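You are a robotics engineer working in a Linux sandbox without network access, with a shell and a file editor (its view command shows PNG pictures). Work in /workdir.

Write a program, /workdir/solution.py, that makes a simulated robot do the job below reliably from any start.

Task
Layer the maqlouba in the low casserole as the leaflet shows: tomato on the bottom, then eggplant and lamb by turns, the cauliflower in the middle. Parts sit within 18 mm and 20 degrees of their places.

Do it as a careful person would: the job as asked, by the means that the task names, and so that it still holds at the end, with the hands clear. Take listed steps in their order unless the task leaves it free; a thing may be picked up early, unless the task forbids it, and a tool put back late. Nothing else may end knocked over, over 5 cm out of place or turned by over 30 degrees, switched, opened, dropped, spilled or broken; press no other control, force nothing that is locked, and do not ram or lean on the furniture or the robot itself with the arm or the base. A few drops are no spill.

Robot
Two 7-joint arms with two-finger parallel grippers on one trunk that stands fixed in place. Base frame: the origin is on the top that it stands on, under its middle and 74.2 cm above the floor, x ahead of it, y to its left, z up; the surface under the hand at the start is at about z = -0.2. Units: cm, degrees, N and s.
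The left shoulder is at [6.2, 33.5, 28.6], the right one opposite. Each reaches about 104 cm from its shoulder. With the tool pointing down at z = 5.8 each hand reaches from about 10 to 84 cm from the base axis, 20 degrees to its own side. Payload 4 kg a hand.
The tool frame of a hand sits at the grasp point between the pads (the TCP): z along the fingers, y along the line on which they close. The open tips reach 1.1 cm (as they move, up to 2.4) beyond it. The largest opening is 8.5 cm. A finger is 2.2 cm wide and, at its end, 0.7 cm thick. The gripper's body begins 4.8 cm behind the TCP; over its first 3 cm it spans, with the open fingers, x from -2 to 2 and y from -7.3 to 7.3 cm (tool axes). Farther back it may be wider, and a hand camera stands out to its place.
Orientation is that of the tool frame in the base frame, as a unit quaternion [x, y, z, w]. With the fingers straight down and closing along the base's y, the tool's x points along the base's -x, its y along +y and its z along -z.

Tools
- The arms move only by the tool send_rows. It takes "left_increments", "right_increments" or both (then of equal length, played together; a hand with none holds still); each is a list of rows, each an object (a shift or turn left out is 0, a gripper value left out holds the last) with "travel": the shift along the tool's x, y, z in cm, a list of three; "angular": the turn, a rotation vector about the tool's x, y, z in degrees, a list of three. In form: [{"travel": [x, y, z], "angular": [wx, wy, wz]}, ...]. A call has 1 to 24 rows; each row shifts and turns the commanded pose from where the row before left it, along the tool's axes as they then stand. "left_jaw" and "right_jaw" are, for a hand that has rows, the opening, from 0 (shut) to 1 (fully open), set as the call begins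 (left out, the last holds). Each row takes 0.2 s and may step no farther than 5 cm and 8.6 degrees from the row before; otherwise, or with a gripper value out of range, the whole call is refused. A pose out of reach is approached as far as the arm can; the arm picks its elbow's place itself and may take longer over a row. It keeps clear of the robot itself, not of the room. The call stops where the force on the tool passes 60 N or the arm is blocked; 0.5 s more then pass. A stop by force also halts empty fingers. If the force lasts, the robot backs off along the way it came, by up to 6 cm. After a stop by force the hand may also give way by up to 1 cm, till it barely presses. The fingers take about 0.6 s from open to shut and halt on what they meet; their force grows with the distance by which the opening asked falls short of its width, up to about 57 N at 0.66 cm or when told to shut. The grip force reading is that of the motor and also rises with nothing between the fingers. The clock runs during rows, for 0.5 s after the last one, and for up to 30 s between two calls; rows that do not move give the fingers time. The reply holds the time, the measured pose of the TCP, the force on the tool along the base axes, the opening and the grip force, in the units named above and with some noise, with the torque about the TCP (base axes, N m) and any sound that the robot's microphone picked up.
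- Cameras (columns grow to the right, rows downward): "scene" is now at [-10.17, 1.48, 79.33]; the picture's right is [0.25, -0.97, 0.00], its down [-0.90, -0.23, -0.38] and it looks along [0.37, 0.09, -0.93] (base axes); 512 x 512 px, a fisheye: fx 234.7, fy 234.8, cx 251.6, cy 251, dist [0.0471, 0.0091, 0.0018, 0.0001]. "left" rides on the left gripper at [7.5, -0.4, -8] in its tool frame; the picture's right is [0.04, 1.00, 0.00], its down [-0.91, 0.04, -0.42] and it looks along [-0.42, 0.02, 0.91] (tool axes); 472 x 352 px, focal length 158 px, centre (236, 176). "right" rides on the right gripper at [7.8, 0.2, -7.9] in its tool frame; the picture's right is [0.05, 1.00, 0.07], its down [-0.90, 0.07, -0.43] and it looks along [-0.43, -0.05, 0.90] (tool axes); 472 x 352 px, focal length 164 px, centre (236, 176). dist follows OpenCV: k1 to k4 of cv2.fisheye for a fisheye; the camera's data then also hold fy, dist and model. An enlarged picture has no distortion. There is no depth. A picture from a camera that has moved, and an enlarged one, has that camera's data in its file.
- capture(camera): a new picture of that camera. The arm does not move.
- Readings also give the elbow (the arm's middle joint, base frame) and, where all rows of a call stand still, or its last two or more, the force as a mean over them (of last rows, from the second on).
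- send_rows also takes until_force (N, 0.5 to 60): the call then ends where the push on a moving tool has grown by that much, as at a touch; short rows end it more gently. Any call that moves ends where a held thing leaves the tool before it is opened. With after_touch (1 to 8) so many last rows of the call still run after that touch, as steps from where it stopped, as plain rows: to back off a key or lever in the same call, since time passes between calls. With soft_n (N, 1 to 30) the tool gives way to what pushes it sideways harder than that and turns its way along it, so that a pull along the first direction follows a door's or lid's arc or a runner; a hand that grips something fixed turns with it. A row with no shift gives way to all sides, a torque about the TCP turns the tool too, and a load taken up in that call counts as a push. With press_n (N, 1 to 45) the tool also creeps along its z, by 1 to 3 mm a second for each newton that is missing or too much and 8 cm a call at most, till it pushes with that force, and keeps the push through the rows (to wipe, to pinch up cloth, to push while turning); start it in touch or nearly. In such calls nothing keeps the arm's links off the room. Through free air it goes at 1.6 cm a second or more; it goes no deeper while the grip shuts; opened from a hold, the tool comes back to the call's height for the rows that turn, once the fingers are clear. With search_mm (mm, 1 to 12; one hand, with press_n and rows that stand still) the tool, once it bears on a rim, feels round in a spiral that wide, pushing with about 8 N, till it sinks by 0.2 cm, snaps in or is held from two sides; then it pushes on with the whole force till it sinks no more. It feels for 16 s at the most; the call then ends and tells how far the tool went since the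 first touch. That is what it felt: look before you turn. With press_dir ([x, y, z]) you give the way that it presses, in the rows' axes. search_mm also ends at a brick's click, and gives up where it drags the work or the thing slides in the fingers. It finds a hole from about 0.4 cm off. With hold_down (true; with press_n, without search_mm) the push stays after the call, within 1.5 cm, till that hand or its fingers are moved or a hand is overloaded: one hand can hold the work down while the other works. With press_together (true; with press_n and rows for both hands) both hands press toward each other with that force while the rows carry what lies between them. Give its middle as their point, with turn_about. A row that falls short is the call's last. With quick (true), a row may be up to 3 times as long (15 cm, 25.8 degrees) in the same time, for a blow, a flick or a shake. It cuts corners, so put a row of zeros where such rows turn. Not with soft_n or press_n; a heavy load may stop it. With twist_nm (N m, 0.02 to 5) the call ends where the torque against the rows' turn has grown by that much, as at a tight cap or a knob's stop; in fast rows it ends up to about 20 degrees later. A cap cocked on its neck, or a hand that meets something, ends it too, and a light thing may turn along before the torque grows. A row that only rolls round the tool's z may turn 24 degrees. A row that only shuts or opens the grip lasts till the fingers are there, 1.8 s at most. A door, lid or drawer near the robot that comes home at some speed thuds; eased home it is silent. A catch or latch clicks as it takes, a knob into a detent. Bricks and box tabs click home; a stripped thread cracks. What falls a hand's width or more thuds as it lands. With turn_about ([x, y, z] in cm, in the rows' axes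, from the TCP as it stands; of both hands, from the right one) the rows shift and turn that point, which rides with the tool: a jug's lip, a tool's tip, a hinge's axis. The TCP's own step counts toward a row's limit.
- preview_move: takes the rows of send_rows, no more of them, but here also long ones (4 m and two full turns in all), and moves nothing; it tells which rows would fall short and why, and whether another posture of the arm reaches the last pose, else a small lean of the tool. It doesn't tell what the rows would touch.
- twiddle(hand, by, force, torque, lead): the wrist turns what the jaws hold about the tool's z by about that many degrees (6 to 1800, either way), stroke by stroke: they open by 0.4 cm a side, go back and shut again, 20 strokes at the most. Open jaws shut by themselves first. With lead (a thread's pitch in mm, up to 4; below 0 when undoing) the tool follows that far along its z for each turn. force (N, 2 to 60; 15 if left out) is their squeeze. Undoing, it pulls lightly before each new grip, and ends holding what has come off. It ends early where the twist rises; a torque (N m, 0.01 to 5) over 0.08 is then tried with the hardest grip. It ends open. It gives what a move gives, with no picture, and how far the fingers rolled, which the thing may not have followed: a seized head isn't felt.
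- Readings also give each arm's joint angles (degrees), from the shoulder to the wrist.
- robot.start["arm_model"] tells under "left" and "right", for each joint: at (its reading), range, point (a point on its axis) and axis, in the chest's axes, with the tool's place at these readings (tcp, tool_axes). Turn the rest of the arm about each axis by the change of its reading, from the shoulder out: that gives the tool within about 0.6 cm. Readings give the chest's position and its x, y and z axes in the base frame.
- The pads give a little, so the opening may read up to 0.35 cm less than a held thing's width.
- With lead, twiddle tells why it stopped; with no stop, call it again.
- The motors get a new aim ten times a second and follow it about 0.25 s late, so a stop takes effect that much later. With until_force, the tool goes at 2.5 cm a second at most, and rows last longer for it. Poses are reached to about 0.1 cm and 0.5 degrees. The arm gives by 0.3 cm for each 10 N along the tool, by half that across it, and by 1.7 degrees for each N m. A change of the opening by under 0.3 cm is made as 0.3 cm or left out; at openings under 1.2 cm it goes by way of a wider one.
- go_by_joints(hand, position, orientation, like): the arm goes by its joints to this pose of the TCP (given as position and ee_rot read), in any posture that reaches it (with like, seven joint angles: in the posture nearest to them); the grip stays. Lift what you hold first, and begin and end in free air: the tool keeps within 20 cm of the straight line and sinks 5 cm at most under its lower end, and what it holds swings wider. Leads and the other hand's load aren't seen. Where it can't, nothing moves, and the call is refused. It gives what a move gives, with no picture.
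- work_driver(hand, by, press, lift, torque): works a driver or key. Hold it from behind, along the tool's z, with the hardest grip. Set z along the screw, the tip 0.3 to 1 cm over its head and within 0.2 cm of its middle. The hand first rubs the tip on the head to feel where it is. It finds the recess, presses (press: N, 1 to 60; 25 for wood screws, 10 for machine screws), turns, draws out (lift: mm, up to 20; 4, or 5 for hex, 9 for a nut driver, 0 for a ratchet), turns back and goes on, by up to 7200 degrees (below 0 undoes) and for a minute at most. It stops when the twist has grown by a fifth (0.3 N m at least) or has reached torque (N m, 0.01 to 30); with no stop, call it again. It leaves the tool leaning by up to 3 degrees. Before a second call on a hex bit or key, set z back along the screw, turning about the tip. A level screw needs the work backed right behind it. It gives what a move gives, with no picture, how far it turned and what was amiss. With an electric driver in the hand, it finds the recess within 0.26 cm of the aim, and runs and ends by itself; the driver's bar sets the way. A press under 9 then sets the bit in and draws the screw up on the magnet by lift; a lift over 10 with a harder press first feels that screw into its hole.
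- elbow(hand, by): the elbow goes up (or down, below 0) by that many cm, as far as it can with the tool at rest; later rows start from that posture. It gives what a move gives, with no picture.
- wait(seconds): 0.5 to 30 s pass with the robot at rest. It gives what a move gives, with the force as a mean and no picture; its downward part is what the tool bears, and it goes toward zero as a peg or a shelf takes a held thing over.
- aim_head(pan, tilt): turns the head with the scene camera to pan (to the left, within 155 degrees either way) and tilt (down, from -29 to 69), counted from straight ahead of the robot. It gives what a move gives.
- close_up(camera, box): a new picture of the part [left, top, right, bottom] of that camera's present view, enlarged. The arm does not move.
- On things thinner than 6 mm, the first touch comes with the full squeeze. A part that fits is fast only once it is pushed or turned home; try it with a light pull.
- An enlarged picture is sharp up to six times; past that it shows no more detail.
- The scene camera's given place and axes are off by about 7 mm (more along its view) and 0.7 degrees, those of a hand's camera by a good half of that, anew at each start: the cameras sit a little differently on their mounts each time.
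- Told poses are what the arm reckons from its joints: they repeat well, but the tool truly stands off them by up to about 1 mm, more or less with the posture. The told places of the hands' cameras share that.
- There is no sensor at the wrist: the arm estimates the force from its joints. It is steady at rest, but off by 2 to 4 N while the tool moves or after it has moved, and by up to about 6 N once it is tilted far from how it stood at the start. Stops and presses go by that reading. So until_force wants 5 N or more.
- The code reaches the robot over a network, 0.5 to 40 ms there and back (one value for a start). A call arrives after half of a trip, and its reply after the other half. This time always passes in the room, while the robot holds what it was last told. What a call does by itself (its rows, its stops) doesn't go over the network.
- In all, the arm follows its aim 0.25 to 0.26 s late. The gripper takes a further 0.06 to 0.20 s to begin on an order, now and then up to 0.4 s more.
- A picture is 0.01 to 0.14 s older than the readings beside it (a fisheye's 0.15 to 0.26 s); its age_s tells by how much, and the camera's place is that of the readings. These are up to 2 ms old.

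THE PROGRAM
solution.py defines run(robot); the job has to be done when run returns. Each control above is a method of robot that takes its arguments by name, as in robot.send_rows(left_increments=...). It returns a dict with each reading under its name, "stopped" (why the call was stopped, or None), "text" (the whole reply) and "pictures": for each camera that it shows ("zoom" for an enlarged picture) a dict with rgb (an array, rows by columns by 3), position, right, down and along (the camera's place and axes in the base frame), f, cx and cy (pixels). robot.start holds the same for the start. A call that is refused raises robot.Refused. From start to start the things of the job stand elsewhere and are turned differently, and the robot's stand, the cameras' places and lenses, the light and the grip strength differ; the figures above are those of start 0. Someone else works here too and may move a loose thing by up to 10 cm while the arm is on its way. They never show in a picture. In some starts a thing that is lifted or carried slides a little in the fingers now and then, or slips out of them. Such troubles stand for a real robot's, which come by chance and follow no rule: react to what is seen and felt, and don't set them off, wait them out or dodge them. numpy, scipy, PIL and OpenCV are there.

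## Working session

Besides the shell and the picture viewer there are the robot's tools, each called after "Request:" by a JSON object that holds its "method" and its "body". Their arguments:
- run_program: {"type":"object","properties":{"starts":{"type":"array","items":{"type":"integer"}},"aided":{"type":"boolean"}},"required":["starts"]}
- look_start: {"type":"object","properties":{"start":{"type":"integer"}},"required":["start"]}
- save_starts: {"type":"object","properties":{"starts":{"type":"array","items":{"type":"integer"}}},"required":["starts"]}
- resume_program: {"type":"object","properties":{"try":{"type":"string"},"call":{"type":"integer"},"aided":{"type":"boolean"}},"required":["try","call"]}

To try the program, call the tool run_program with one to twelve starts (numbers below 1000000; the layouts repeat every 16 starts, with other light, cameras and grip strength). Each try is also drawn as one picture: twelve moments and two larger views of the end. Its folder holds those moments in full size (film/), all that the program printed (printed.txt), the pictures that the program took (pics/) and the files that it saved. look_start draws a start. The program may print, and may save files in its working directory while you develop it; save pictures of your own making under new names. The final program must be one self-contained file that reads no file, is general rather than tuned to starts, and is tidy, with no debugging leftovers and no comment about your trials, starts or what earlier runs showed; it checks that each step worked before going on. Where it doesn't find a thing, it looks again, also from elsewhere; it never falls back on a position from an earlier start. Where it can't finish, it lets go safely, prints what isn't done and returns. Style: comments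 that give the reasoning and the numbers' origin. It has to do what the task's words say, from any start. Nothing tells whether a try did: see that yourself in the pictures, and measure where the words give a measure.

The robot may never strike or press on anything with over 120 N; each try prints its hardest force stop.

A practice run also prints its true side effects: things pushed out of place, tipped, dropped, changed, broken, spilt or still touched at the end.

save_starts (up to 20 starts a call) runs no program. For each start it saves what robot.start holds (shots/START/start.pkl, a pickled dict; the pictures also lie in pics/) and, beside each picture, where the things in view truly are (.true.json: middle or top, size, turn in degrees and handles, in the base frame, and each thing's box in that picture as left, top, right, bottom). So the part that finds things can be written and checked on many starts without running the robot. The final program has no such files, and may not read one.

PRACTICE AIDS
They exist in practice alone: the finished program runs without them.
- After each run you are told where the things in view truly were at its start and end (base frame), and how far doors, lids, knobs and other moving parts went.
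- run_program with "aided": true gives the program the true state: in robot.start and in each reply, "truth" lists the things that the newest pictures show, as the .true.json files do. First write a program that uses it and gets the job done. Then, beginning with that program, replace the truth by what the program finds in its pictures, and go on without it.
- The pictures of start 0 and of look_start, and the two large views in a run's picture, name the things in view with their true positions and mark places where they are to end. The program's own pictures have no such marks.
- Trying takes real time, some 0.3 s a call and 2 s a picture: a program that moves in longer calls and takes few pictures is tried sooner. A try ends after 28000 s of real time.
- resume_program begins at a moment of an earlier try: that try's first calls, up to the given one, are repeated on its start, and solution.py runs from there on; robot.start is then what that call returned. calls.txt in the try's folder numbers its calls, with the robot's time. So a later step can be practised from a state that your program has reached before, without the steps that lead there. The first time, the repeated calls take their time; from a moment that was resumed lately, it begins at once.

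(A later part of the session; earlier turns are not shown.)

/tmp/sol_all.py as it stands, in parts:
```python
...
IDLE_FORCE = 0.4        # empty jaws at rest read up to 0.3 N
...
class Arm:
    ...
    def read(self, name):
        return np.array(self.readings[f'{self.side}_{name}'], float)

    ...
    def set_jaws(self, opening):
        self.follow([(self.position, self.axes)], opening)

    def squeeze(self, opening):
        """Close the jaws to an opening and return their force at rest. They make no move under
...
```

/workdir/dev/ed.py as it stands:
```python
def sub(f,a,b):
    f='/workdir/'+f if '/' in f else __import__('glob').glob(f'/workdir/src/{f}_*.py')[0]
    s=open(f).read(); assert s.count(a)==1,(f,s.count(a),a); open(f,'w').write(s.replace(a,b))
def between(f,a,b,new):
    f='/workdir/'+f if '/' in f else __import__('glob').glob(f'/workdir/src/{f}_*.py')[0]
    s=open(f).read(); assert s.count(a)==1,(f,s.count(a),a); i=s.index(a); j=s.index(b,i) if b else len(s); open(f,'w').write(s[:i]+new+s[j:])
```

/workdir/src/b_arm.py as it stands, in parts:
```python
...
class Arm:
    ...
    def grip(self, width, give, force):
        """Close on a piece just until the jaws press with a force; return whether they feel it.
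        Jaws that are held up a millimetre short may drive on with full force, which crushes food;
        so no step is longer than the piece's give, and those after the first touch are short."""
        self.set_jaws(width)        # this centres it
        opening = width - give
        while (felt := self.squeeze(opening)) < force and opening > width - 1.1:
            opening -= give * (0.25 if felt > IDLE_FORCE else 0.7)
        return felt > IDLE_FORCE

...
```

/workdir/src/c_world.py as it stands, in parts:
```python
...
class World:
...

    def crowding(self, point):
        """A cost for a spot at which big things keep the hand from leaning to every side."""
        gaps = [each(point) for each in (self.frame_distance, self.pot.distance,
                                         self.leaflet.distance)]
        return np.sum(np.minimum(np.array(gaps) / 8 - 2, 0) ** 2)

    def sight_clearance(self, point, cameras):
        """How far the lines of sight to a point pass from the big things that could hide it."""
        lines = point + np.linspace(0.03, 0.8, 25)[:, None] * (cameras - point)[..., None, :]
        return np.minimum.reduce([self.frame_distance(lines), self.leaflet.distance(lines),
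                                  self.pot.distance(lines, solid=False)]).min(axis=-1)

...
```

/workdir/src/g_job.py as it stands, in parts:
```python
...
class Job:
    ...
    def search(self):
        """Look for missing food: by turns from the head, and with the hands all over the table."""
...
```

Request:
{"method": "run_program", "body": {"starts": [100,101,102,103,104,105,106,107], "aided": false}}

```text
start 100: the program ran to its end; ended at 905 s after 540 calls; force stops 0; side effects: none; picture: runs/042_start100/film.png
truly, at the start (base frame, cm): low casserole middle [29.4, -16.6, 3.6], turned -95.0 degrees; tomato slice middle [29.9, 12.6, 1.2], turned -36.0 degrees; tomato slice middle [6.1, -43.8, 0.0], turned -111.0 degrees; tomato slice middle [21.5, -60.0, 0.0], turned 100.0 degrees; tomato slice middle [30.6, -53.7, 1.1], turned -25.0 degrees; tomato slice middle [37.8, -36.0, 1.1], turned 154.0 degrees; tomato slice middle [41.3, -50.5, 0.7], turned -160.0 degrees; eggplant slice middle [11.6, 19.6, 0.1], turned -125.0 degrees; lamb chunk middle [9.8, 8.1, 0.9], turned 133.0 degrees; eggplant slice middle [20.3, -33.9, 1.3], turned 24.0 degrees; lamb chunk middle [23.0, 6.5, 2.2], turned 37.0 degrees; eggplant slice middle [25.5, 24.2, 0.1], turned -164.0 degrees; lamb chunk middle [36.3, 2.8, 2.2], turned -26.0 degrees; cauliflower floret middle [40.2, 18.4, 2.2], turned -153.0 degrees; leaflet middle [56.8, -16.2, 12.6], turned -91.0 degrees; white cutting board middle [27.8, -43.8, -0.1], turned -99.0 degrees
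truly, at the end (base frame, cm): low casserole middle [29.4, -16.6, 3.6], turned -95.0 degrees; tomato slice middle [30.0, -9.4, 0.5], turned -71.0 degrees; tomato slice middle [23.5, -12.3, 0.5], turned -101.0 degrees; tomato slice middle [28.8, -23.6, 0.5], turned 112.0 degrees; tomato slice middle [23.0, -19.5, 0.5], turned -80.0 degrees; tomato slice middle [35.2, -20.5, 0.5], turned 30.0 degrees; tomato slice middle [36.0, -13.6, 0.5], turned -151.0 degrees; tomato slice middle [29.6, -16.5, 0.5], turned -165.0 degrees; eggplant slice middle [36.2, -16.9, 1.9], turned 157.0 degrees; lamb chunk middle [23.3, -16.0, 2.7], turned 86.0 degrees; eggplant slice middle [25.5, -22.0, 1.9], turned 78.0 degrees; lamb chunk middle [31.9, -21.8, 2.7], turned 25.0 degrees; eggplant slice middle [26.6, -10.4, 1.9], turned -170.0 degrees; lamb chunk middle [32.9, -11.5, 2.7], turned -36.0 degrees; cauliflower floret middle [29.4, -16.5, 2.8], turned 70.0 degrees; white cutting board middle [27.8, -43.8, -0.1], turned -99.0 degrees

start 101: the program ran to its end; ended at 851 s after 488 calls; force stops 0; side effects: none; picture: runs/042_start101/film.png
truly, at the start (base frame, cm): low casserole middle [34.6, -5.0, 3.8], turned -94.0 degrees; tomato slice middle [26.2, 28.6, 1.4], turned -148.0 degrees; tomato slice middle [20.1, -34.7, 1.4], turned -147.0 degrees; tomato slice middle [11.3, -23.0, 0.2], turned 35.0 degrees; tomato slice middle [13.8, -49.9, 0.2], turned 90.0 degrees; tomato slice middle [27.0, -37.6, 1.4], turned -76.0 degrees; tomato slice middle [45.8, -34.3, 1.0], turned 119.0 degrees; tomato slice middle [27.8, -46.6, 1.4], turned 21.0 degrees; eggplant slice middle [36.6, 26.6, 1.5], turned -72.0 degrees; lamb chunk middle [44.4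, 17.9, 2.4], turned 58.0 degrees; eggplant slice middle [34.5, -26.4, 1.6], turned 92.0 degrees; lamb chunk middle [14.5, 6.8, 1.2], turned 15.0 degrees; eggplant slice middle [38.5, 34.3, 0.4], turned 118.0 degrees; lamb chunk middle [51.9, 31.3, 1.4], turned -32.0 degrees; cauliflower floret middle [37.8, 13.4, 2.4], turned -13.0 degrees; leaflet middle [61.3, -8.3, 12.9], turned -96.0 degrees
truly, at the end (base frame, cm): low casserole middle [34.6, -5.0, 3.8], turned -94.0 degrees; tomato slice middle [35.1, 2.2, 0.7], turned 118.0 degrees; tomato slice middle [40.9, -8.8, 0.7], turned 13.0 degrees; tomato slice middle [40.9, -1.7, 0.7], turned 151.0 degrees; tomato slice middle [34.3, -12.1, 0.7], turned 161.0 degrees; tomato slice middle [28.7, -1.1, 0.7], turned -111.0 degrees; tomato slice middle [34.6, -4.9, 0.7], turned 118.0 degrees; tomato slice middle [28.5, -8.5, 0.7], turned 46.0 degrees; eggplant slice middle [31.3, -10.6, 2.1], turned -76.0 degrees; lamb chunk middle [37.1, -10.1, 2.9], turned 27.0 degrees; eggplant slice middle [41.1, -5.4, 2.1], turned 148.0 degrees; lamb chunk middle [37.9, 0.0, 2.9], turned 144.0 degrees; eggplant slice middle [31.7, 1.3, 2.1], turned 129.0 degrees; lamb chunk middle [28.5, -4.9, 2.9], turned 84.0 degrees; cauliflower floret middle [34.3, -4.7, 3.0], turned 29.0 degrees; white cutting board middle [29.8, -33.4, 0.2], turned -97.0 degrees

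start 102: the program ran to its end; ended at 762 s after 478 calls; force stops 0; side effects: none; picture: runs/042_start102/film.png
truly, at the start (base frame, cm): low casserole middle [32.2, 2.9, 3.4], turned -72.0 degrees; tomato slice middle [30.7, -16.4, 1.1], turned 134.0 degrees; tomato slice middle [14.4, -24.9, -0.1], turned 114.0 degrees; tomato slice middle [31.3, -44.7, -0.1], turned 68.0 degrees; tomato slice middle [57.3, -31.9, -0.1], turned 84.0 degrees; tomato slice middle [36.2, -28.1, 1.1], turned 127.0 degrees; tomato slice middle [41.3, -20.0, 1.1], turned -123.0 degrees; tomato slice middle [44.6, -30.4, 1.1], turned -56.0 degrees; eggplant slice middle [21.5, 30.3, 1.3], turned 97.0 degrees; lamb chunk middle [14.4, 26.6, 0.8], turned 54.0 degrees; eggplant slice middle [26.0, 20.8, 1.3], turned -83.0 degrees; lamb chunk middle [39.1, 40.7, 0.8], turned -59.0 degrees; eggplant slice middle [33.6, 24.7, 1.3], turned 96.0 degrees; lamb chunk middle [43.6, 19.1, 2.1], turned -127.0 degrees; cauliflower floret middle [28.6, 39.6, 0.9], turned -87.0 degrees; white cutting board middle [36.7, -25.4, -0.1], turned -87.0 degrees
truly, at the end (base frame, cm): low casserole middle [32.2, 2.9, 3.4], turned -72.0 degrees; tomato slice middle [30.2, 9.4, 0.4], turned 151.0 degrees; tomato slice middle [39.2, 1.5, 0.4], turned -123.0 degrees; tomato slice middle [25.5, 4.3, 0.4], turned -4.0 degrees; tomato slice middle [34.3, -3.5, 0.4], turned 102.0 degrees; tomato slice middle [36.9, 7.9, 0.4], turned 100.0 degrees; tomato slice middle [27.7, -2.2, 0.4], turned -120.0 degrees; tomato slice middle [32.1, 3.0, 0.4], turned -38.0 degrees; eggplant slice middle [30.9, -3.5, 1.7], turned 160.0 degrees; lamb chunk middle [26.7, 1.1, 2.6], turned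 104.0 degrees; eggplant slice middle [27.4, 7.3, 1.7], turned -81.0 degrees; lamb chunk middle [33.4, 8.5, 2.6], turned -12.0 degrees; eggplant slice middle [38.5, 4.8, 1.7], turned 69.0 degrees; lamb chunk middle [36.6, -1.1, 2.6], turned -131.0 degrees; cauliflower floret middle [32.2, 2.4, 2.6], turned -100.0 degrees; small serving board middle [33.8, 26.7, -0.1], turned -89.0 degrees

start 103: the program ran to its end; ended at 1874 s after 1041 calls; force stops 0; side effects: none; picture: runs/042_start103/film.png
truly, at the start (base frame, cm): low casserole middle [30.4, -10.1, 3.5], turned -75.0 degrees; tomato slice middle [18.6, -32.1, 0.6], turned -91.0 degrees; tomato slice middle [15.7, 19.4, 1.1], turned -133.0 degrees; tomato slice middle [4.4, -48.7, -0.2], turned -44.0 degrees; tomato slice middle [26.3, -41.1, 1.0], turned 100.0 degrees; tomato slice middle [28.5, -60.8, -0.2], turned -93.0 degrees; tomato slice middle [54.1, -41.8, -0.2], turned -116.0 degrees; tomato slice middle [42.4, -50.4, 1.0], turned -23.0 degrees; eggplant slice middle [7.0, 21.5, -0.1], turned -42.0 degrees; lamb chunk middle [41.6, 22.6, 0.8], turned 101.0 degrees; eggplant slice middle [43.7, -39.0, 1.2], turned 180.0 degrees; lamb chunk middle [15.3, 9.3, 2.1], turned -49.0 degrees; eggplant slice middle [38.9, 10.6, 1.2], turned -19.0 degrees; lamb chunk middle [28.3, 23.5, 2.1], turned -41.0 degrees; cauliflower floret middle [8.8, 6.6, 0.8], turned 52.0 degrees; leaflet middle [58.2, -8.6, 12.4], turned -83.0 degrees
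truly, at the end (base frame, cm): low casserole middle [30.4, -10.1, 3.5], turned -75.0 degrees; tomato slice middle [35.2, -5.4, 0.3], turned -47.0 degrees; tomato slice middle [27.3, -3.1, 0.3], turned -178.0 degrees; tomato slice middle [37.4, -11.9, 0.3], turned -119.0 degrees; tomato slice middle [23.7, -8.4, 0.3], turned 100.0 degrees; tomato slice middle [25.5, -15.2, 0.3], turned -122.0 degrees; tomato slice middle [32.2, -16.9, 0.3], turned -87.0 degrees; tomato slice middle [30.5, -10.1, 0.3], turned -23.0 degrees; eggplant slice middle [28.7, -16.7, 1.7], turned 63.0 degrees; lamb chunk middle [25.3, -63.5, 1.1], turned -93.0 degrees; eggplant slice middle [36.7, -8.5, 1.7], turned -179.0 degrees; lamb chunk middle [32.1, -4.4, 2.5], turned -16.0 degrees; eggplant slice middle [25.8, -5.5, 1.7], turned -19.0 degrees; lamb chunk middle [34.4, -14.3, 2.6], turned -136.0 degrees; cauliflower floret middle [8.8, 6.6, 0.8], turned 52.0 degrees; white cutting board middle [33.4, -39.1, -0.2], turned -87.0 degrees

start 104: the program ran to its end; ended at 790 s after 501 calls; force stops 0; side effects: none; picture: runs/042_start104/film.png
truly, at the start (base frame, cm): low casserole middle [36.0, -3.7, 3.7], turned -96.0 degrees; tomato slice middle [39.1, -31.8, 1.3], turned 78.0 degrees; tomato slice middle [13.8, -18.5, 0.1], turned 143.0 degrees; tomato slice middle [50.7, -32.4, 1.3], turned -14.0 degrees; tomato slice middle [37.8, -53.6, 0.1], turned -25.0 degrees; tomato slice middle [43.7, -38.8, 1.3], turned 69.0 degrees; tomato slice middle [16.8, -40.8, 0.1], turned 122.0 degrees; tomato slice middle [48.6, -45.2, 1.3], turned -141.0 degrees; eggplant slice middle [43.1, 23.9, 1.5], turned -40.0 degrees; lamb chunk middle [16.9, 22.8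, 1.1], turned 1.0 degrees; eggplant slice middle [15.4, 15.0, 0.3], turned 74.0 degrees; lamb chunk middle [29.7, 33.2, 1.1], turned -158.0 degrees; eggplant slice middle [40.0, 33.6, 0.3], turned 123.0 degrees; lamb chunk middle [50.7, 21.6, 1.1], turned 36.0 degrees; cauliflower floret middle [24.0, 15.1, 2.4], turned 49.0 degrees; white cutting board middle [42.3, -34.8, 0.1], turned -83.0 degrees
truly, at the end (base frame, cm): low casserole middle [36.0, -3.7, 3.7], turned -96.0 degrees; tomato slice middle [36.7, 3.3, 0.6], turned 131.0 degrees; tomato slice middle [41.7, -7.9, 0.6], turned -148.0 degrees; tomato slice middle [36.0, -3.7, 0.6], turned -19.0 degrees; tomato slice middle [29.7, -6.5, 0.6], turned -106.0 degrees; tomato slice middle [35.3, -10.5, 0.6], turned 79.0 degrees; tomato slice middle [30.3, 0.4, 0.6], turned 119.0 degrees; tomato slice middle [42.3, -0.9, 0.6], turned -161.0 degrees; eggplant slice middle [33.3, 2.3, 2.0], turned -30.0 degrees; lamb chunk middle [29.6, -3.2, 2.8], turned 85.0 degrees; eggplant slice middle [42.1, -4.4, 2.0], turned 112.0 degrees; lamb chunk middle [38.3, -9.1, 2.8], turned -155.0 degrees; eggplant slice middle [32.2, -8.8, 2.0], turned 76.0 degrees; lamb chunk middle [39.6, 1.2, 2.8], turned -36.0 degrees; cauliflower floret middle [36.2, -4.0, 2.9], turned 44.0 degrees; small serving board middle [33.2, 19.0, 0.1], turned -83.0 degrees

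start 105: the program ran to its end; ended at 876 s after 527 calls; force stops 0; side effects: none; picture: runs/042_start105/film.png
truly, at the start (base frame, cm): low casserole middle [29.0, -21.2, 3.4], turned -89.0 degrees; tomato slice middle [0.5, -43.2, -0.2], turned -73.0 degrees; tomato slice middle [16.5, -39.6, 0.9], turned -123.0 degrees; tomato slice middle [37.2, -53.1, 0.9], turned 133.0 degrees; tomato slice middle [30.8, -47.1, 0.9], turned 114.0 degrees; tomato slice middle [34.0, -62.5, 0.9], turned 29.0 degrees; tomato slice middle [39.9, -39.6, 0.9], turned 147.0 degrees; tomato slice middle [45.1, -54.9, 0.9], turned -91.0 degrees; eggplant slice middle [9.5, 8.1, 0.5], turned -111.0 degrees; lamb chunk middle [29.9, 17.1, 0.8], turned -95.0 degrees; eggplant slice middle [11.6, -2.0, 0.8], turned -57.0 degrees; lamb chunk middle [14.7, 17.4, 0.8], turned 92.0 degrees; eggplant slice middle [37.1, 15.0, 0.7], turned -63.0 degrees; lamb chunk middle [27.2, -0.1, 1.9], turned -168.0 degrees; cauliflower floret middle [8.3, -10.9, 0.8], turned 117.0 degrees; leaflet middle [56.0, -20.7, 12.4], turned -89.0 degrees
truly, at the end (base frame, cm): low casserole middle [29.0, -21.2, 3.4], turned -89.0 degrees; tomato slice middle [22.6, -17.6, 0.3], turned 18.0 degrees; tomato slice middle [23.0, -24.9, 0.3], turned -92.0 degrees; tomato slice middle [29.0, -21.2, 0.3], turned 134.0 degrees; tomato slice middle [28.9, -13.9, 0.3], turned -155.0 degrees; tomato slice middle [29.3, -28.2, 0.3], turned 0.0 degrees; tomato slice middle [35.2, -17.4, 0.3], turned -122.0 degrees; tomato slice middle [35.4, -24.6, 0.3], turned -74.0 degrees; eggplant slice middle [25.4, -15.5, 1.7], turned -154.0 degrees; lamb chunk middle [32.1, -26.1, 2.5],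 turned -149.0 degrees; eggplant slice middle [25.8, -26.9, 1.7], turned -9.0 degrees; lamb chunk middle [22.4, -21.3, 2.5], turned -88.0 degrees; eggplant slice middle [35.6, -20.9, 1.7], turned -62.0 degrees; lamb chunk middle [31.9, -15.9, 2.5], turned 152.0 degrees; cauliflower floret middle [28.9, -21.1, 2.6], turned 104.0 degrees; white cutting board middle [30.8, -49.9, -0.3], turned -86.0 degrees

start 106: the program ran to its end; ended at 805 s after 468 calls; force stops 0; side effects: none; picture: runs/042_start106/film.png
truly, at the start (base frame, cm): low casserole middle [44.8, -22.8, 3.6], turned -58.0 degrees; tomato slice middle [35.9, -46.1, 0.4], turned -22.0 degrees; tomato slice middle [42.1, -57.1, 0.4], turned 78.0 degrees; tomato slice middle [58.7, -69.0, 0.4], turned -9.0 degrees; tomato slice middle [79.3, -52.2, 1.2], turned 77.0 degrees; tomato slice middle [61.5, -40.8, 1.6], turned -126.0 degrees; tomato slice middle [20.3, -2.5, 1.6], turned -149.0 degrees; tomato slice middle [77.0, -39.4, 1.6], turned 172.0 degrees; eggplant slice middle [8.6, -12.9, 0.5], turned -122.0 degrees; lamb chunk middle [23.0, -19.5, 2.5], turned 41.0 degrees; eggplant slice middle [70.1, -30.8, 1.7], turned -80.0 degrees; lamb chunk middle [26.8, -12.7, 2.5], turned 38.0 degrees; eggplant slice middle [35.3, 11.0, 0.5], turned 162.0 degrees; lamb chunk middle [16.2, 3.2, 1.2], turned -175.0 degrees; cauliflower floret middle [35.9, 0.6, 2.6], turned -97.0 degrees; small serving board middle [26.3, -6.0, 0.4], turned -47.0 degrees
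truly, at the end (base frame, cm): low casserole middle [44.8, -22.8, 3.6], turned -58.0 degrees; tomato slice middle [47.8, -17.4, 0.8], turned -21.0 degrees; tomato slice middle [41.3, -17.4, 0.8], turned 14.0 degrees; tomato slice middle [48.2, -28.3, 0.8], turned 8.0 degrees; tomato slice middle [41.7, -28.7, 0.8], turned 20.0 degrees; tomato slice middle [51.0, -22.6, 0.8], turned -125.0 degrees; tomato slice middle [44.8, -22.6, 0.8], turned -163.0 degrees; tomato slice middle [38.7, -22.9, 0.8], turned -172.0 degrees; eggplant slice middle [44.9, -28.8, 2.1], turned -60.0 degrees; lamb chunk middle [49.2, -25.4, 2.8], turned 61.0 degrees; eggplant slice middle [49.7, -19.8, 2.1], turned -93.0 degrees; lamb chunk middle [39.4, -25.8, 2.8], turned -58.0 degrees; eggplant slice middle [39.7, -20.0, 2.1], turned 133.0 degrees; lamb chunk middle [44.7, -17.6, 2.8], turned -178.0 degrees; cauliflower floret middle [44.4, -23.0, 2.9], turned 174.0 degrees

start 107: the program ran to its end; ended at 804 s after 506 calls; force stops 0; side effects: none; picture: runs/042_start107/film.png
truly, at the start (base frame, cm): low casserole middle [38.2, -28.3, 3.4], turned -88.0 degrees; tomato slice middle [9.2, -43.5, 0.0], turned 136.0 degrees; tomato slice middle [48.8, -46.8, 1.2], turned -94.0 degrees; tomato slice middle [29.3, -78.6, 0.0], turned 45.0 degrees; tomato slice middle [13.7, -55.7, 0.0], turned 78.0 degrees; tomato slice middle [45.9, -69.2, 1.2], turned 74.0 degrees; tomato slice middle [41.5, -56.3, 1.2], turned -99.0 degrees; tomato slice middle [30.3, -57.6, 1.2], turned 163.0 degrees; eggplant slice middle [31.4, 10.1, 0.2], turned -148.0 degrees; lamb chunk middle [26.8, -2.1, 2.1], turned 34.0 degrees; eggplant slice middle [51.7, 0.4,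 0.2], turned -82.0 degrees; lamb chunk middle [17.5, -11.0, 0.9], turned 162.0 degrees; eggplant slice middle [47.5, -10.9, 1.4], turned -64.0 degrees; lamb chunk middle [20.1, 2.0, 0.9], turned 2.0 degrees; cauliflower floret middle [43.0, 10.8, 1.0], turned 160.0 degrees; leaflet middle [65.3, -26.6, 12.7], turned -86.0 degrees
truly, at the end (base frame, cm): low casserole middle [38.2, -28.4, 3.4], turned -88.0 degrees; tomato slice middle [44.0, -31.5, 0.5], turned -28.0 degrees; tomato slice middle [38.5, -34.8, 0.5], turned -46.0 degrees; tomato slice middle [32.9, -31.9, 0.5], turned 3.0 degrees; tomato slice middle [32.2, -25.3, 0.5], turned 111.0 degrees; tomato slice middle [38.0, -22.0, 0.5], turned 121.0 degrees; tomato slice middle [38.4, -28.3, 0.5], turned -97.0 degrees; tomato slice middle [44.0, -24.9, 0.5], turned 180.0 degrees; eggplant slice middle [35.1, -23.3, 1.8], turned -102.0 degrees; lamb chunk middle [41.2, -33.1, 2.5], turned 33.0 degrees; eggplant slice middle [35.3, -33.9, 1.8], turned -19.0 degrees; lamb chunk middle [32.5, -28.6, 2.5], turned 92.0 degrees; eggplant slice middle [44.6, -28.1, 1.8], turned -62.0 degrees; lamb chunk middle [40.7, -23.7, 2.5], turned -29.0 degrees; cauliflower floret middle [38.2, -28.3, 2.6], turned 163.0 degrees; white cutting board middle [40.7, -57.1, 0.0], turned -89.0 degrees
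```

```bash
cd /workdir && ls runs/042_start103; cat runs/042_start103/printed.txt; python dev/sum.py 42 '*' 8 | cut -c1-150; awk '/inspect (left|right) lamb/{f=1} f' runs/042_start103/log.txt | grep -v "jaws\|  near" | cut -c1-170 | sed 's/  */ /g' | head -150
```

```text
calls.txt
film
film.png
log.txt
pics
printed.txt
rec.pkl
solution.py
== 042_start100
144s SPIKE? [(5.37, 1.5)]
289s SPIKE? [(5.41, 1.4)]
337s in pick right 28
337s ~stopped in row 5 (right hand): the held thing left the tool.
337s hand d[ 0.02 -0.05 0.19] r[ 0. -0. -0.] toma [ 21.37 -59.93 11.5 ] t0 s0.07 w-0.28 F0.0
337s in lay_down right 30
337s ~the tomato isn't in the fingers.
380s SPIKE? [(5.41, 0.9)]
16 lines; ez    review 2 t0.3/58 t0.2/24 t0.2/29 t0.3/24 e0.2/70 e0.3/68 e0.2/63 l0.2/58 l0.4/49 l0.1/53 t0.2/29 c0.1/66 t0.2/30 t0.2/23  
== 042_start101
314s grasp c4.22 w5.5 o6.4 lean37 dir-70 held[ 0.72 -0. 1.79] j[-45. 35. -4.]
628s jaws 3.69 -> 3.67 F8.3 [0.3 0.2 1.1]
735s grasp c8.05 w4.9 o6.7 lean8 dir-32 held[0. 0. 1.02] j[-9. 41. 48.]
735s release c6.60 [29.03 -4.5 3.92] lean52 j[ -28. 92. -155.]
735s release c6.32 [28.89 -4.49 3.85] lean51 j[ -27. 90. -155.]
5 lines; ez    review 2 t0.2/52 t0.7/31 t0.3/25 t0.1/25 t0.4/23 t0.5/31 t0.1/21 e0.2/75 e0.2/67 l0.4/65 l0.3/41 l0.5/54 e0.6/70 c0.4/68  
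== 042_start102
0 lines; ez    review 2 t0.3/57 t0.2/24 t0.1/30 t0.1/27 t0.2/27 e0.1/77 e0.2/72 e0.1/69 l0.3/56 l0.1/51 l0.2/52 t0.2/25 c0.5/64 t0.2/21  
== 042_start103
358s hand d[ 0.04 -0. -0.04] r[ 0. 0. -0.] toma [ 4.39 -48.7 11.57] t0 s0.66 w-0.31 F0.2
411s grasp c4.59 w5.6 o7.4 lean27 dir-90 held[0.8 0. 1.7] j[ 3. 28. 2.]
411s release c4.36 [35.22 -5.4 2.9 ] lean25 j[-1. 65. 1.]
411s release c3.60 [35.12 -5.61 2.84] lean25 j[-1. 65. 1.]
546s POT?
600s hand d[ 0.21 -0.06 0.03] r[-0. -0. -0.] lamb [ 35.01 -14.62 11.14] t0 s0.24 w-0.18 F0.1
600s in lay_down left 66
600s ~the lamb isn't in the fingers.
71 lines; ez    review 2 t0.2/69 t0.3/39 t0.2/52 t0.3/24 e0.1/66 e0.2/70 e0.1/69 l0.2/56 l0.4/53 t0.3/43 t0.1/43 t0.3/47  
== 042_start104
123s SPIKE? [(5.24, 2.0)]
123s in pick right 4
123s ~stopped in row 1 (right hand): the held thing left the tool.
165s SPIKE? [(5.24, 2.6)]
165s in pick right 11
165s ~stopped in row 1 (right hand): the held thing left the tool.
211s SPIKE? [(5.24, 2.5)]
211s in pick right 18
19 lines; ez    review 2 t0.2/57 t0.2/24 t0.2/28 t0.1/25 t0.2/25 t0.2/32 t0.2/30 e0.2/67 e0.3/63 e0.2/57 l0.1/58 l0.1/54 l0.3/61 c0.3/67  
== 042_start105
346s SPIKE? [(5.31, 1.2)]
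568s POT?
807s grasp None
807s in pick right 81
807s ~no grasp of the cauliflower has room.
829s SPIKE? [(4.35, 2.4)]
6 lines; ez    review 2 t0.3/61 t0.2/30 t0.3/27 t0.4/23 e0.2/73 e0.2/73 e0.2/66 l0.3/58 l0.3/46 l0.5/45 t0.2/26 t0.2/29 c0.3/70 t0.2/29  
== 042_start106
396s touched, left 0.69 [0.9 0.8 0.6]
669s jaws 3.99 -> 4.00 F12.6 [ 0.6 0.6 -1.2]
669s hand d[ 0.81 0.04 -0.48] r[-0. 0. 0.] lamb [ 40.75 -25.22 11.15] t0 s0.42 w-0.10 F12.0
3 lines; ez    review 2 t0.3/51 t0.1/34 t0.3/28 t0.5/41 t0.3/30 t0.2/24 e0.2/75 e0.2/68 e0.2/69 l0.4/59 l0.7/49 l0.4/43 c0.4/77 t0.3/26  
== 042_start107
0 lines; ez    review 2 t0.2/57 t0.2/27 t0.3/29 t0.4/24 t0.2/26 e0.3/68 e0.2/72 e0.2/61 l0.4/45 l0.1/45 l0.2/50 t0.1/30 c0.2/70 t0.2/21  
600s inspect left lamb [41.25 22.38 1.29] 2 -> lamb [41.6 22.62 0.73] t0 s0.57 ledge
 grasp c0.76 w5.0 o6.8 lean7 dir-80 held[0.07 0. 2.23] j[-5. 35. 19.]
 hand d[ 0.01 -0.19 -0.03] r[ 0. 0. -0.] lamb [41.57 22.81 11.2 ] t0 s0.47 ledge w-0.10 F2.1
 release c0.83 [ 34.84 -14.81 4.75] lean8 j[-2. 63. 12.]
 hand d[ 0.21 -0.06 0.03] r[-0. -0. -0.] lamb [ 35.01 -14.62 11.14] t0 s0.24 ledge w-0.18 F0.1
 in lay_down left 66
Trying again: the lamb isn't in the fingers.
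 review 2 t0.2/67 t0.3/46 t0.3/41 t0.2/48 t0.1/44 t0.3/43 t0.3/47 e0.1/59 e0.3/69 e0.1/70 MISSING | eggp [ 28.8 -16.6 1.67] t0 s0.70 ledge
 locate_pot False Pot(rim=array([ 30.44, -10.14, 7.89]), scale=np.float64(1.0208720548854915), far_handle=np.float64(15.0))
 review 3 t0.2/68 t0.3/44 t0.3/41 t0.2/46 t0.1/43 t0.3/40 t0.3/47 e0.1/66 e0.3/70 e0.1/66 MISSING | eggp [ 28.8 -16.58 1.69] t0 s0.66 ledge
681s inspect left lamb [15.63 9.59 1.29] 2 -> lamb [15.37 9.35 2.03] t0 s0.56 ledge
 grasp c0.16 w4.0 o5.8 lean7 dir-138 held[ 0. -0. 1.47] j[-6. 22. 12.]
 hand d[-0.33 0.05 -0.01] r[ 0. 1. -0.] lamb [15.12 9.56 11.98] t1 s0.24 ledge w-0.18 F0.9
 release c1.05 [32.15 -4.49 4.02] lean8 j[-6. 45. 32.]
 hand d[ 1. -0.02 -0.63] r[ 0. -0. -0.] lamb [33.01 -4.7 12.43] t0 s0.27 ledge w-0.18 F0.7
 release c0.58 [32.15 -4.49 4.02] lean8 j[-6. 45. 32.]
 review 2 t0.3/68 t0.3/43 t0.3/44 t0.2/49 t0.3/41 e0.1/55 e0.2/71 e0.1/64 l0.2/54 t0.1/43 t0.3/47 | toma [35.25 -5.36 0.41] t0 s0.47 ledge
730s inspect left lamb [44.92 -0.16 1.29] 2 -> lamb [45.13 -0.22 0.37] t180 s0.45 ledge
 grasp None
 in pick left 76
Trying again: no grasp of the lamb has room.
746s inspect right lamb [45.13 -0.22 0.37] 2 -> lamb [45.12 -0.35 0.4 ] t172 s0.57 ledge
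 grasp None
 in pick right 78
Trying again: no grasp of the lamb has room.
761s inspect left lamb [28.5 23.73 1.29] 2 -> lamb [28.29 23.6 2.03] t0 s0.59 ledge
 grasp c0.31 w4.0 o5.8 lean7 dir-131 held[0. 0. 1.47] j[ 6. 20. -10.]
 hand d[-0.09 -0.09 -0.01] r[ 0. 2. -0.] lamb [28.29 23.73 11.95] t2 s0.55 ledge w-0.10 F1.8
 release c1.46 [ 24.74 -12. 3.99] lean9 j[ 1. 55. -6.]
 hand d[ 0.07 -0.15 -0.05] r[ 0. 2. -0.] lamb [ 24.91 -11.7 11.99] t2 s0.45 ledge w-0.10 F1.8
 release c0.78 [ 34.23 -14.34 3.95] lean11 j[ 13. 54. -62.]
 hand d[-0.4 0.06 0. ] r[ 0. 1. -0.] lamb [ 34.85 -13.99 12.07] t1 s0.40 ledge w-0.10 F1.9
 release c0.55 [ 33.99 -14.67 3.87] lean12 j[ 14. 55. -61.]
 review 2 t0.2/69 t0.3/39 t0.2/52 t0.3/24 e0.1/66 e0.2/70 e0.1/69 l0.2/56 l0.4/53 t0.3/43 t0.1/43 t0.3/47 | toma [35.25 -5.36 0.41] t0 s0.47 ledge
809s inspect left lamb [45.12 -0.35 0.4 ] 2 -> lamb [45.1 -0.23 0.56] t171 s0.50 ledge
 grasp None
 in pick left 87
Trying again: no grasp of the lamb has room.
825s inspect right lamb [45.1 -0.23 0.56] 2 -> lamb [45.03 -0.29 0.77] t14 s0.48 ledge
 grasp None
 in pick right 89
Trying again: no grasp of the lamb has room.
834s inspect right lamb [45.03 -0.29 0.77] 2 -> lamb [45.06 -0.31 0.56] t180 s0.47 ledge
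 grasp None
 in pick right 91
Trying again: no grasp of the lamb has room.
852s inspect left lamb [45.06 -0.31 0.56] 2 -> lamb [45.15 -0.2 0.45] t172 s0.50 ledge
 grasp None
 in pick left 93
Trying again: no grasp of the lamb has room.
861s inspect left lamb [45.15 -0.2 0.45] 2 -> lamb [45.13 -0.23 0.5 ] t172 s0.46 ledge
 grasp None
 in pick left 95
Trying again: no grasp of the lamb has room.
877s inspect right lamb [45.13 -0.23 0.5 ] 2 -> lamb [45.11 -0.36 0.41] t171 s0.56 ledge
 grasp c4.79 w5.1 o6.9 lean13 dir116 held[-0.07 0. 2.22] j[ -7. 60. 158.]
 hand d[ 0.15 0.18 -0.2 ] r[0. 2. 0.] lamb [44.73 0.39 11.41] t170 s0.45 ledge w-0.10 F2.8
 release c52.19 [ 54.35 -41.57 2.88] lean5 j[ -8. 40. -105.]
 hand d[-0.16 -0.22 -0.06] r[-0. 2. 0.] lamb [ 54.36 -41.69 11.44] t178 s0.50 ledge w-0.10 F2.6
 release c51.29 [ 54.08 -41.75 2.84] lean3 j[ -5. 39. -100.]
933s inspect right lamb [ 54.11 -41.78 0.88] 2 -> lamb [ 53.98 -41.66 0.72] t171 s0.57
 grasp c2.90 w5.0 o6.8 lean29 dir32 held[-0.34 0. 1.54] j[ 15. 77. 148.]
 hand d[0.09 0.19 0.06] r[ 0. 0. -0.] lamb [ 53.97 -40.85 11.86] t171 s0.43 w-0.10 F1.7
 release c18.39 [ 28.94 -59.59 2.28] lean43 j[-69. 45. 7.]
 hand d[0.29 0.03 0.09] r[-0. -0. -0.] lamb [ 28.58 -60.67 12.12] t100 s0.44 w-0.10 F1.8
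 release c17.57 [ 28.84 -59.71 2.55] lean43 j[-69. 45. 7.]
1007s inspect right lamb [ 28.47 -60.79 1.28] 2 -> lamb [ 28.55 -60.29 1.06] t85 s0.57
 grasp c0.61 w5.0 o6.8 lean23 dir-27 held[0. 0. 1.18] j[-67. 25. 29.]
 hand d[-0.05 0.04 0.1 ] r[-0. 1. 0.] lamb [ 28.55 -60.38 12.23] t86 s0.34 w-0.10 F0.9
 release c20.12 [ 29.06 -59.62 2.1 ] lean40 j[-55. 46. 31.]
1066s inspect right lamb [ 28.55 -60.29 1.14] 2 -> lamb [ 28.39 -60.9 1.08] t95 s0.64
 grasp c0.69 w5.0 o6.8 lean23 dir-31 held[0. 0. 1.18] j[-61. 26. 32.]
 hand d[-0.15 0.17 0.01] r[0. 0. 0.] lamb [ 28.46 -61.11 12.35] t95 s0.36 w-0.10 F1.8
 release c17.61 [ 28.54 -60.42 2.28] lean18 j[-46. 25. 52.]
1120s inspect right lamb [ 28.39 -60.9 1.18] 2 -> lamb [ 28.6 -60.47 1.04] t86 s0.61
 grasp c0.63 w5.0 o6.8 lean23 dir-32 held[0. 0. 1.18] j[-60. 26. 31.]
 hand d[-0.32 0.01 0.06] r[-0. 0. 0.] lamb [ 28.43 -60.75 12.37] t87 s0.27 w-0.10 F1.1
 release c19.97 [ 29.08 -59.89 2.08] lean40 j[-57. 45. 28.]
1170s inspect right lamb [ 28.61 -60.48 1.17] 2 -> lamb [ 28.36 -60.58 1.07] t86 s0.58
 grasp c0.62 w5.0 o6.8 lean23 dir-30 held[0. 0. 1.18] j[-63. 26. 31.]
 STOP stopped in row 1 (right hand): the held thing left the tool; the comma [(4.72, 2.0)]
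 hand d[-0. -0.08 -0.04] r[-0. -0. 0.] lamb [ 28.43 -60.39 12.48] t85 s0.55 w-0.10 F2.0
 release c19.91 [ 28.72 -60.24 1.98] lean38 j[-58. 44. 29.]
1225s inspect right lamb [ 28.36 -60.58 1.19] 2 -> lamb [ 27.92 -61.41 1.01] t95 s0.64
 grasp c0.68 w5.0 o6.8 lean23 dir-29 held[0. 0. 1.18] j[-65. 25. 30.]
 STOP stopped in row 1 (right hand): the held thing left the tool; the comma [(4.84, 0.5)]
 hand d[-0.08 -0.03 -0.13] r[-0. -2. 0.] lamb [ 27.81 -61.51 12.49] t94 s0.52 w-0.10 F1.6
 release c18.02 [ 28.24 -61.03 2.06] lean16 j[-45. 24. 55.]
1278s inspect right lamb [ 27.92 -61.41 1.1 ] 2 -> lamb [ 28.04 -61.02 1.04] t86 s0.60
 grasp c0.62 w5.0 o6.8 lean23 dir-29 held[ 0. -0. 1.18] j[-65. 25. 30.]
 STOP stopped in row 1 (right hand): the held thing left the tool; the comma [(4.68, 1.2)]
 in pick right 121
Trying again: stopped in row 1 (right hand): the held thing left the tool; the commanded pose is now the measured one.
 hand d[ 0.07 0.01 -0.02] r[ 0. -0. 0.] lamb [ 28.03 -61.08 12.29] t85 s0.57 w-0.10 F1.8
 release c20.03 [ 28.47 -60.51 2.11] lean39 j[-59. 44. 29.]
1331s inspect right lamb [ 28.04 -61.02 1.16] 2 -> lamb [ 27.62 -61.72 0.99] t95 s0.63
 grasp c0.70 w5.0 o6.8 lean23 dir-30 held[0. 0. 1.18] j[-65. 25. 31.]
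 hand d[-0.17 0.1 -0.11] r[-0. -2. 0.] lamb [ 27.65 -61.86 12.46] t93 s0.50 w-0.10 F1.7
 release c18.09 [ 27.97 -61.03 1.9 ] lean36 j[-65. 39. 21.]
1389s inspect right lamb [ 27.62 -61.72 1.12] 2 -> lamb [ 27.46 -61.7 1.05] t86 s0.61
 grasp c0.71 w5.0 o6.8 lean23 dir-31 held[0. 0. 1.18] j[-63. 25. 31.]
 hand d[0.01 0.05 0.02] r[-0. -0. 0.] lamb [ 27.5 -61.72 12.27] t86 s0.54 w-0.10 F1.4
 release c19.89 [ 27.89 -61.09 2.14] lean39 j[-61. 43. 27.]
 STOP stopped in row 16 (right hand): the held thing left the tool; the comm [(4.68, 1.8)]
1449s inspect right lamb [ 27.45 -61.7 1.19] 2 -> lamb [ 27.12 -62.12 1. ] t95 s0.65
 grasp c0.68 w5.0 o6.8 lean23 dir-30 held[0. 0. 1.18] j[-67. 24. 30.]
 hand d[-0.06 0.03 -0.12] r[-0. -1. 0.] lamb [ 27.15 -62.14 12.43] t94 s0.53 w-0.10 F1.3
 release c17.98 [ 27.32 -61.82 2.11] lean17 j[-46. 24. 56.]
1497s inspect right lamb [ 27.12 -62.12 1.11] 2 -> lamb [ 27.2 -61.71 0.97] t88 s0.65
 grasp c0.63 w5.0 o6.8 lean23 dir-30 held[0. 0. 1.18] j[-66. 25. 29.]
 STOP stopped in row 1 (right hand): the held thing left the tool; the comma [(4.89, 0.1)]
 hand d[-0.08 -0.05 -0.08] r[ 0. -0. 0.] lamb [ 27.16 -61.75 12.42] t88 s0.53 w-0.14 F2.0
 release c20.15 [ 27.68 -61.09 1.91] lean41 j[-62. 44. 24.]
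1556s inspect right lamb [ 27.2 -61.71 1.14] 2 -> lamb [ 26.81 -62.44 1.02] t95 s0.54
 grasp c0.67 w5.0 o6.8 lean15 dir-27 held[0. 0. 1.08] j[-55. 18. 52.]
 STOP stopped in row 1 (right hand): the held thing left the tool; the comma [(4.8, 2.5)]
 hand d[ 0.01 -0.01 -0.09] r[ 0. -1. -0.] lamb [ 26.86 -62.39 12.34] t94 s0.46 w-0.10 F2.1
 release c19.88 [ 27.22 -61.94 2.06] lean40 j[-62. 44. 26.]
 hand d[0.02 0.04 0.04] r[ 0. -0. -0.] lamb [ 26.84 -62.47 12.48] t70 s0.40 w-0.10 F2.2
 release c19.79 [ 27.19 -61.92 2.12] lean39 j[-61. 43. 27.]
1617s inspect right lamb [ 26.81 -62.44 1.2 ] 2 -> lamb [ 26.21 -63.15 0.98] t96 s0.66
 grasp c0.76 w5.0 o6.8 lean15 dir-36 held[0. 0. 1.08] j[-47. 21. 52.]
 hand d[-0.2 0.11 0.01] r[-0. 1. 0.] lamb [ 26.18 -63.37 12.39] t97 s0.41 w-0.10 F0.8
 release c18.16 [ 26.82 -62.72 1.93] lean32 j[-38. 47. 31.]
 hand d[ 0.24 0.07 -0.04] r[-0. -1. 0.] lamb [ 26.43 -63.09 12.47] t79 s0.57 w-0.10 F1.5
 release c18.06 [ 26.58 -62.78 2.04] lean31 j[-38. 45. 31.]
1674s inspect right lamb [ 26.21 -63.15 1.11] 2 -> lamb [ 25.64 -63.3 1.02] t96 s0.55
 grasp c2.04 w5.0 o6.8 lean23 dir-61 held[0. 0. 1.18] j[-37. 36. 34.]
 hand d[-0.03 0.12 -0.06] r[ 0. -2. 0.] lamb [ 25.69 -63.4 12.37] t94 s0.50 w-0.10 F1.2
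 release c18.33 [ 26.23 -62.95 1.97] lean37 j[-36. 54. 33.]
1728s inspect right lamb [ 25.64 -63.3 1.08] 2 -> lamb [ 25.28 -63.49 1. ] t94 s0.54
 grasp c2.26 w5.0 o6.8 lean23 dir-64 held[0. 0. 1.18] j[-36. 36. 34.]
 in pick>travel fly right 147
Trying again: stopped in row 10 (right hand): the force on the tool changed by as much as was asked; the commanded pose now lies on the row's line, as far along as the to
1751s inspect right lamb [ 25.28 -63.49 1. ] 2 -> lamb [ 25.29 -63.47 1.03] t98 s0.62
 grasp c4.63 w5.0 o6.8 lean23 dir-63 held[0. 0. 1.18] j[-37. 36. 34.]
 in pick>travel fly right 149
Trying again: stopped in row 11 (right hand): the force on the tool changed by as much as was asked; the commanded pose now lies on the row's line, as far along as the to
1774s inspect right lamb [ 25.29 -63.47 1.03] 2 -> lamb [ 25.29 -63.47 1.01] t96 s0.57
 grasp c7.17 w5.0 o6.8 lean23 dir-63 held[0. 0. 1.18] j[-36. 36. 34.]
 in pick>travel fly right 151
Trying again: stopped in row 12 (right hand): the force on the tool changed by as much as was asked; the commanded pose now lies on the row's line, as far along as the to
1798s inspect right lamb [ 25.29 -63.47 1.01] 2 -> lamb [ 25.28 -63.47 1.03] t96 s0.58
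 grasp c2.55 w4.3 o6.1 lean15 dir-3 held[0. 0. 1.19] j[-94. 11. 43.]
 STOP stopped in row 1 (right hand): the held thing left the tool; the comma [(4.33, 0.1)]
 touched, left 2.39 [ 1.8 -1. 0.8]
Not done: step 5 of the leaflet lacks a piece of lamb.
Not done: step 6 of the leaflet lacks a piece of cauliflower.
cpu {'__init__': 6, 'follow': 2, 'take_stock': 2, 'calibrate': 4, 'refine': 33, 'inspect': 61, 'plan_release': 145, 'plan_grasp': 202, 'find_in_hand': 6, 'recognise': 21}
```

```bash
cd /workdir && cat > dev/lambstat.py <<'E'
import glob,re,sys
from collections import defaultdict
S=defaultdict(list)
for d in sorted(glob.glob('runs/0*_start*')):
    if int(d[5:8])<int(sys.argv[1]): continue
    try: L=open(d+'/log.txt').read().split('\n')
    except: continue
    cur=None; G=[]
    for l in L:
        if l.startswith('  grasp c'):
            m=re.search(r'w([\d.]+) o.*lean(\d+).*held\[(.*?)\]',l); cur=dict(w=float(m[1]),lean=int(m[2]),z=float(m[3].split()[2]),F=[],J=[],H=[],lost=0,kind=None,d=d[5:]); G.append(cur)
        elif cur and l.startswith('  jaws'):
            m=re.search(r'jaws ([\d.]+) -> ([\d.]+) F([\d.]+)',l); cur['J'].append(tuple(map(float,m.groups())))
        elif cur and l.startswith('  hand'):
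            cur['kind']=re.search(r'\] (toma|eggp|lamb|caul)',l)[1]; cur['H'].append(float(l.split('F')[-1]))
        elif cur and "isn't in the fingers" in l: cur['lost']=len(cur['H'])
    for g in G:
        if g['kind']=='lamb': S['lamb',g['w']>4.3,g['z']>1.45+.012*g['lean']+(.45 if g['w']<4.3 else .2)].append(g)
        elif g['kind']: S[g['kind'],].append(g)
for k,v in sorted(S.items()):
    print(k,len(v),'lost',[(g['d'],g['lost'],g['J'][-1][2]) for g in v if g['lost']])
    for g in v:
        if g['J'][-1][2]>5: print('    kick',g['d'],g['w'],g['J'][-3:],g['H'])
E
python dev/lambstat.py 36
```

```text
('caul',) 35 lost [('041_start48', 1, 1.8)]
    kick 039_start6 4.2 [(4.12, 4.16, 0.3), (4.02, 4.0, 7.6)] [7.9, 8.0]
('eggp',) 108 lost []
('lamb', False, False) 51 lost [('038_start15', 1, 1.7), ('040_start48', 1, 1.7), ('040_start48', 1, 1.8)]
    kick 042_start101 3.9 [(3.78, 3.84, 0.6), (3.69, 3.67, 8.3)] [8.5, 7.8, 8.1]
('lamb', False, True) 10 lost [('041_start48', 1, 1.2), ('041_start48', 1, 1.8), ('041_start48', 1, 1.5)]
('lamb', True, False) 19 lost []
('lamb', True, True) 57 lost [('038_start3', 1, 2.9), ('039_start9', 1, 1.1), ('041_start48', 1, 1.9), ('042_start103', 2, 1.8)]
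    kick 042_start106 4.4 [(4.17, 4.2, 0.0), (4.08, 4.12, 0.5), (3.99, 4.0, 12.6)] [12.3, 12.0]
('toma',) 266 lost [('038_start12', 1, 0.9), ('038_start12', 1, 0.8), ('038_start12', 1, 0.9), ('038_start7', 1, 0.8), ('038_start8', 2, 0.8), ('038_start8', 2, 0.3), ('039_start29', 1, 0.6), ('039_start6', 2, 1.5), ('040_start19', 2, 1.3), ('040_start45', 2, 1.4), ('041_start28', 2, 1.3), ('041_start31', 1, 1.2), ('042_start100', 1, 1.5)]
```

```bash
cd /workdir && cp -r src /tmp/src_042 && python - <<'E'
import sys; sys.path.insert(0,'dev')
from ed import *
sub('b','''        so no step is longer than the piece's give, and those after the first touch are short."""
        self.set_jaws(width)        # this centres it
        opening = width - give
        while (felt := self.squeeze(opening)) < force and opening > width - 1.1:
            opening -= give * (0.25 if felt > IDLE_FORCE else 0.7)
''','''        so the steps are well under the piece's give, and shortest after the first touch."""
        self.set_jaws(width)        # this centres it
        opening = width - 0.6 * give
        while (felt := self.squeeze(opening)) < force and opening > width - 1.1:
            opening -= give * (0.25 if felt > IDLE_FORCE else 0.4)
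''')
between('c','    def crowding(self, point):','    def sight_clearance','')
E
cat dev/ed.py; grep -n "sight_clearance" -B4 src/c_world.py | head -12
```

```text
def sub(f,a,b):
    f='/workdir/'+f if '/' in f else __import__('glob').glob(f'/workdir/src/{f}_*.py')[0]
    s=open(f).read(); assert s.count(a)==1,(f,s.count(a),a); open(f,'w').write(s.replace(a,b))
def between(f,a,b,new):
    f='/workdir/'+f if '/' in f else __import__('glob').glob(f'/workdir/src/{f}_*.py')[0]
    s=open(f).read(); assert s.count(a)==1,(f,s.count(a),a); i=s.index(a); j=s.index(b,i) if b else len(s); open(f,'w').write(s[:i]+new+s[j:])
224-        parts += [segment_distance(points, at_height(arm.shoulder, 0), arm.shoulder)
225-                  - np.interp(height, (15, 24), (4.8, 7)) for arm in self.arms]
226-        return np.minimum.reduce(parts)
227-
228:    def sight_clearance(self, point, cameras):
--
335-        keep = cost < BLOCKED
336-        cost = (0.5 * cost + (lean / 60) ** 2 + (offset / 30) ** 2)[keep]
337-        position, axes = position[keep], axes[keep]
338-        cost += (self.cost(arm, position, axes, FULL_OPENING, passing=True)
339:                 + np.minimum(self.sight_clearance(point, camera[keep]) - 2.5, 0) ** 2 / 2
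```

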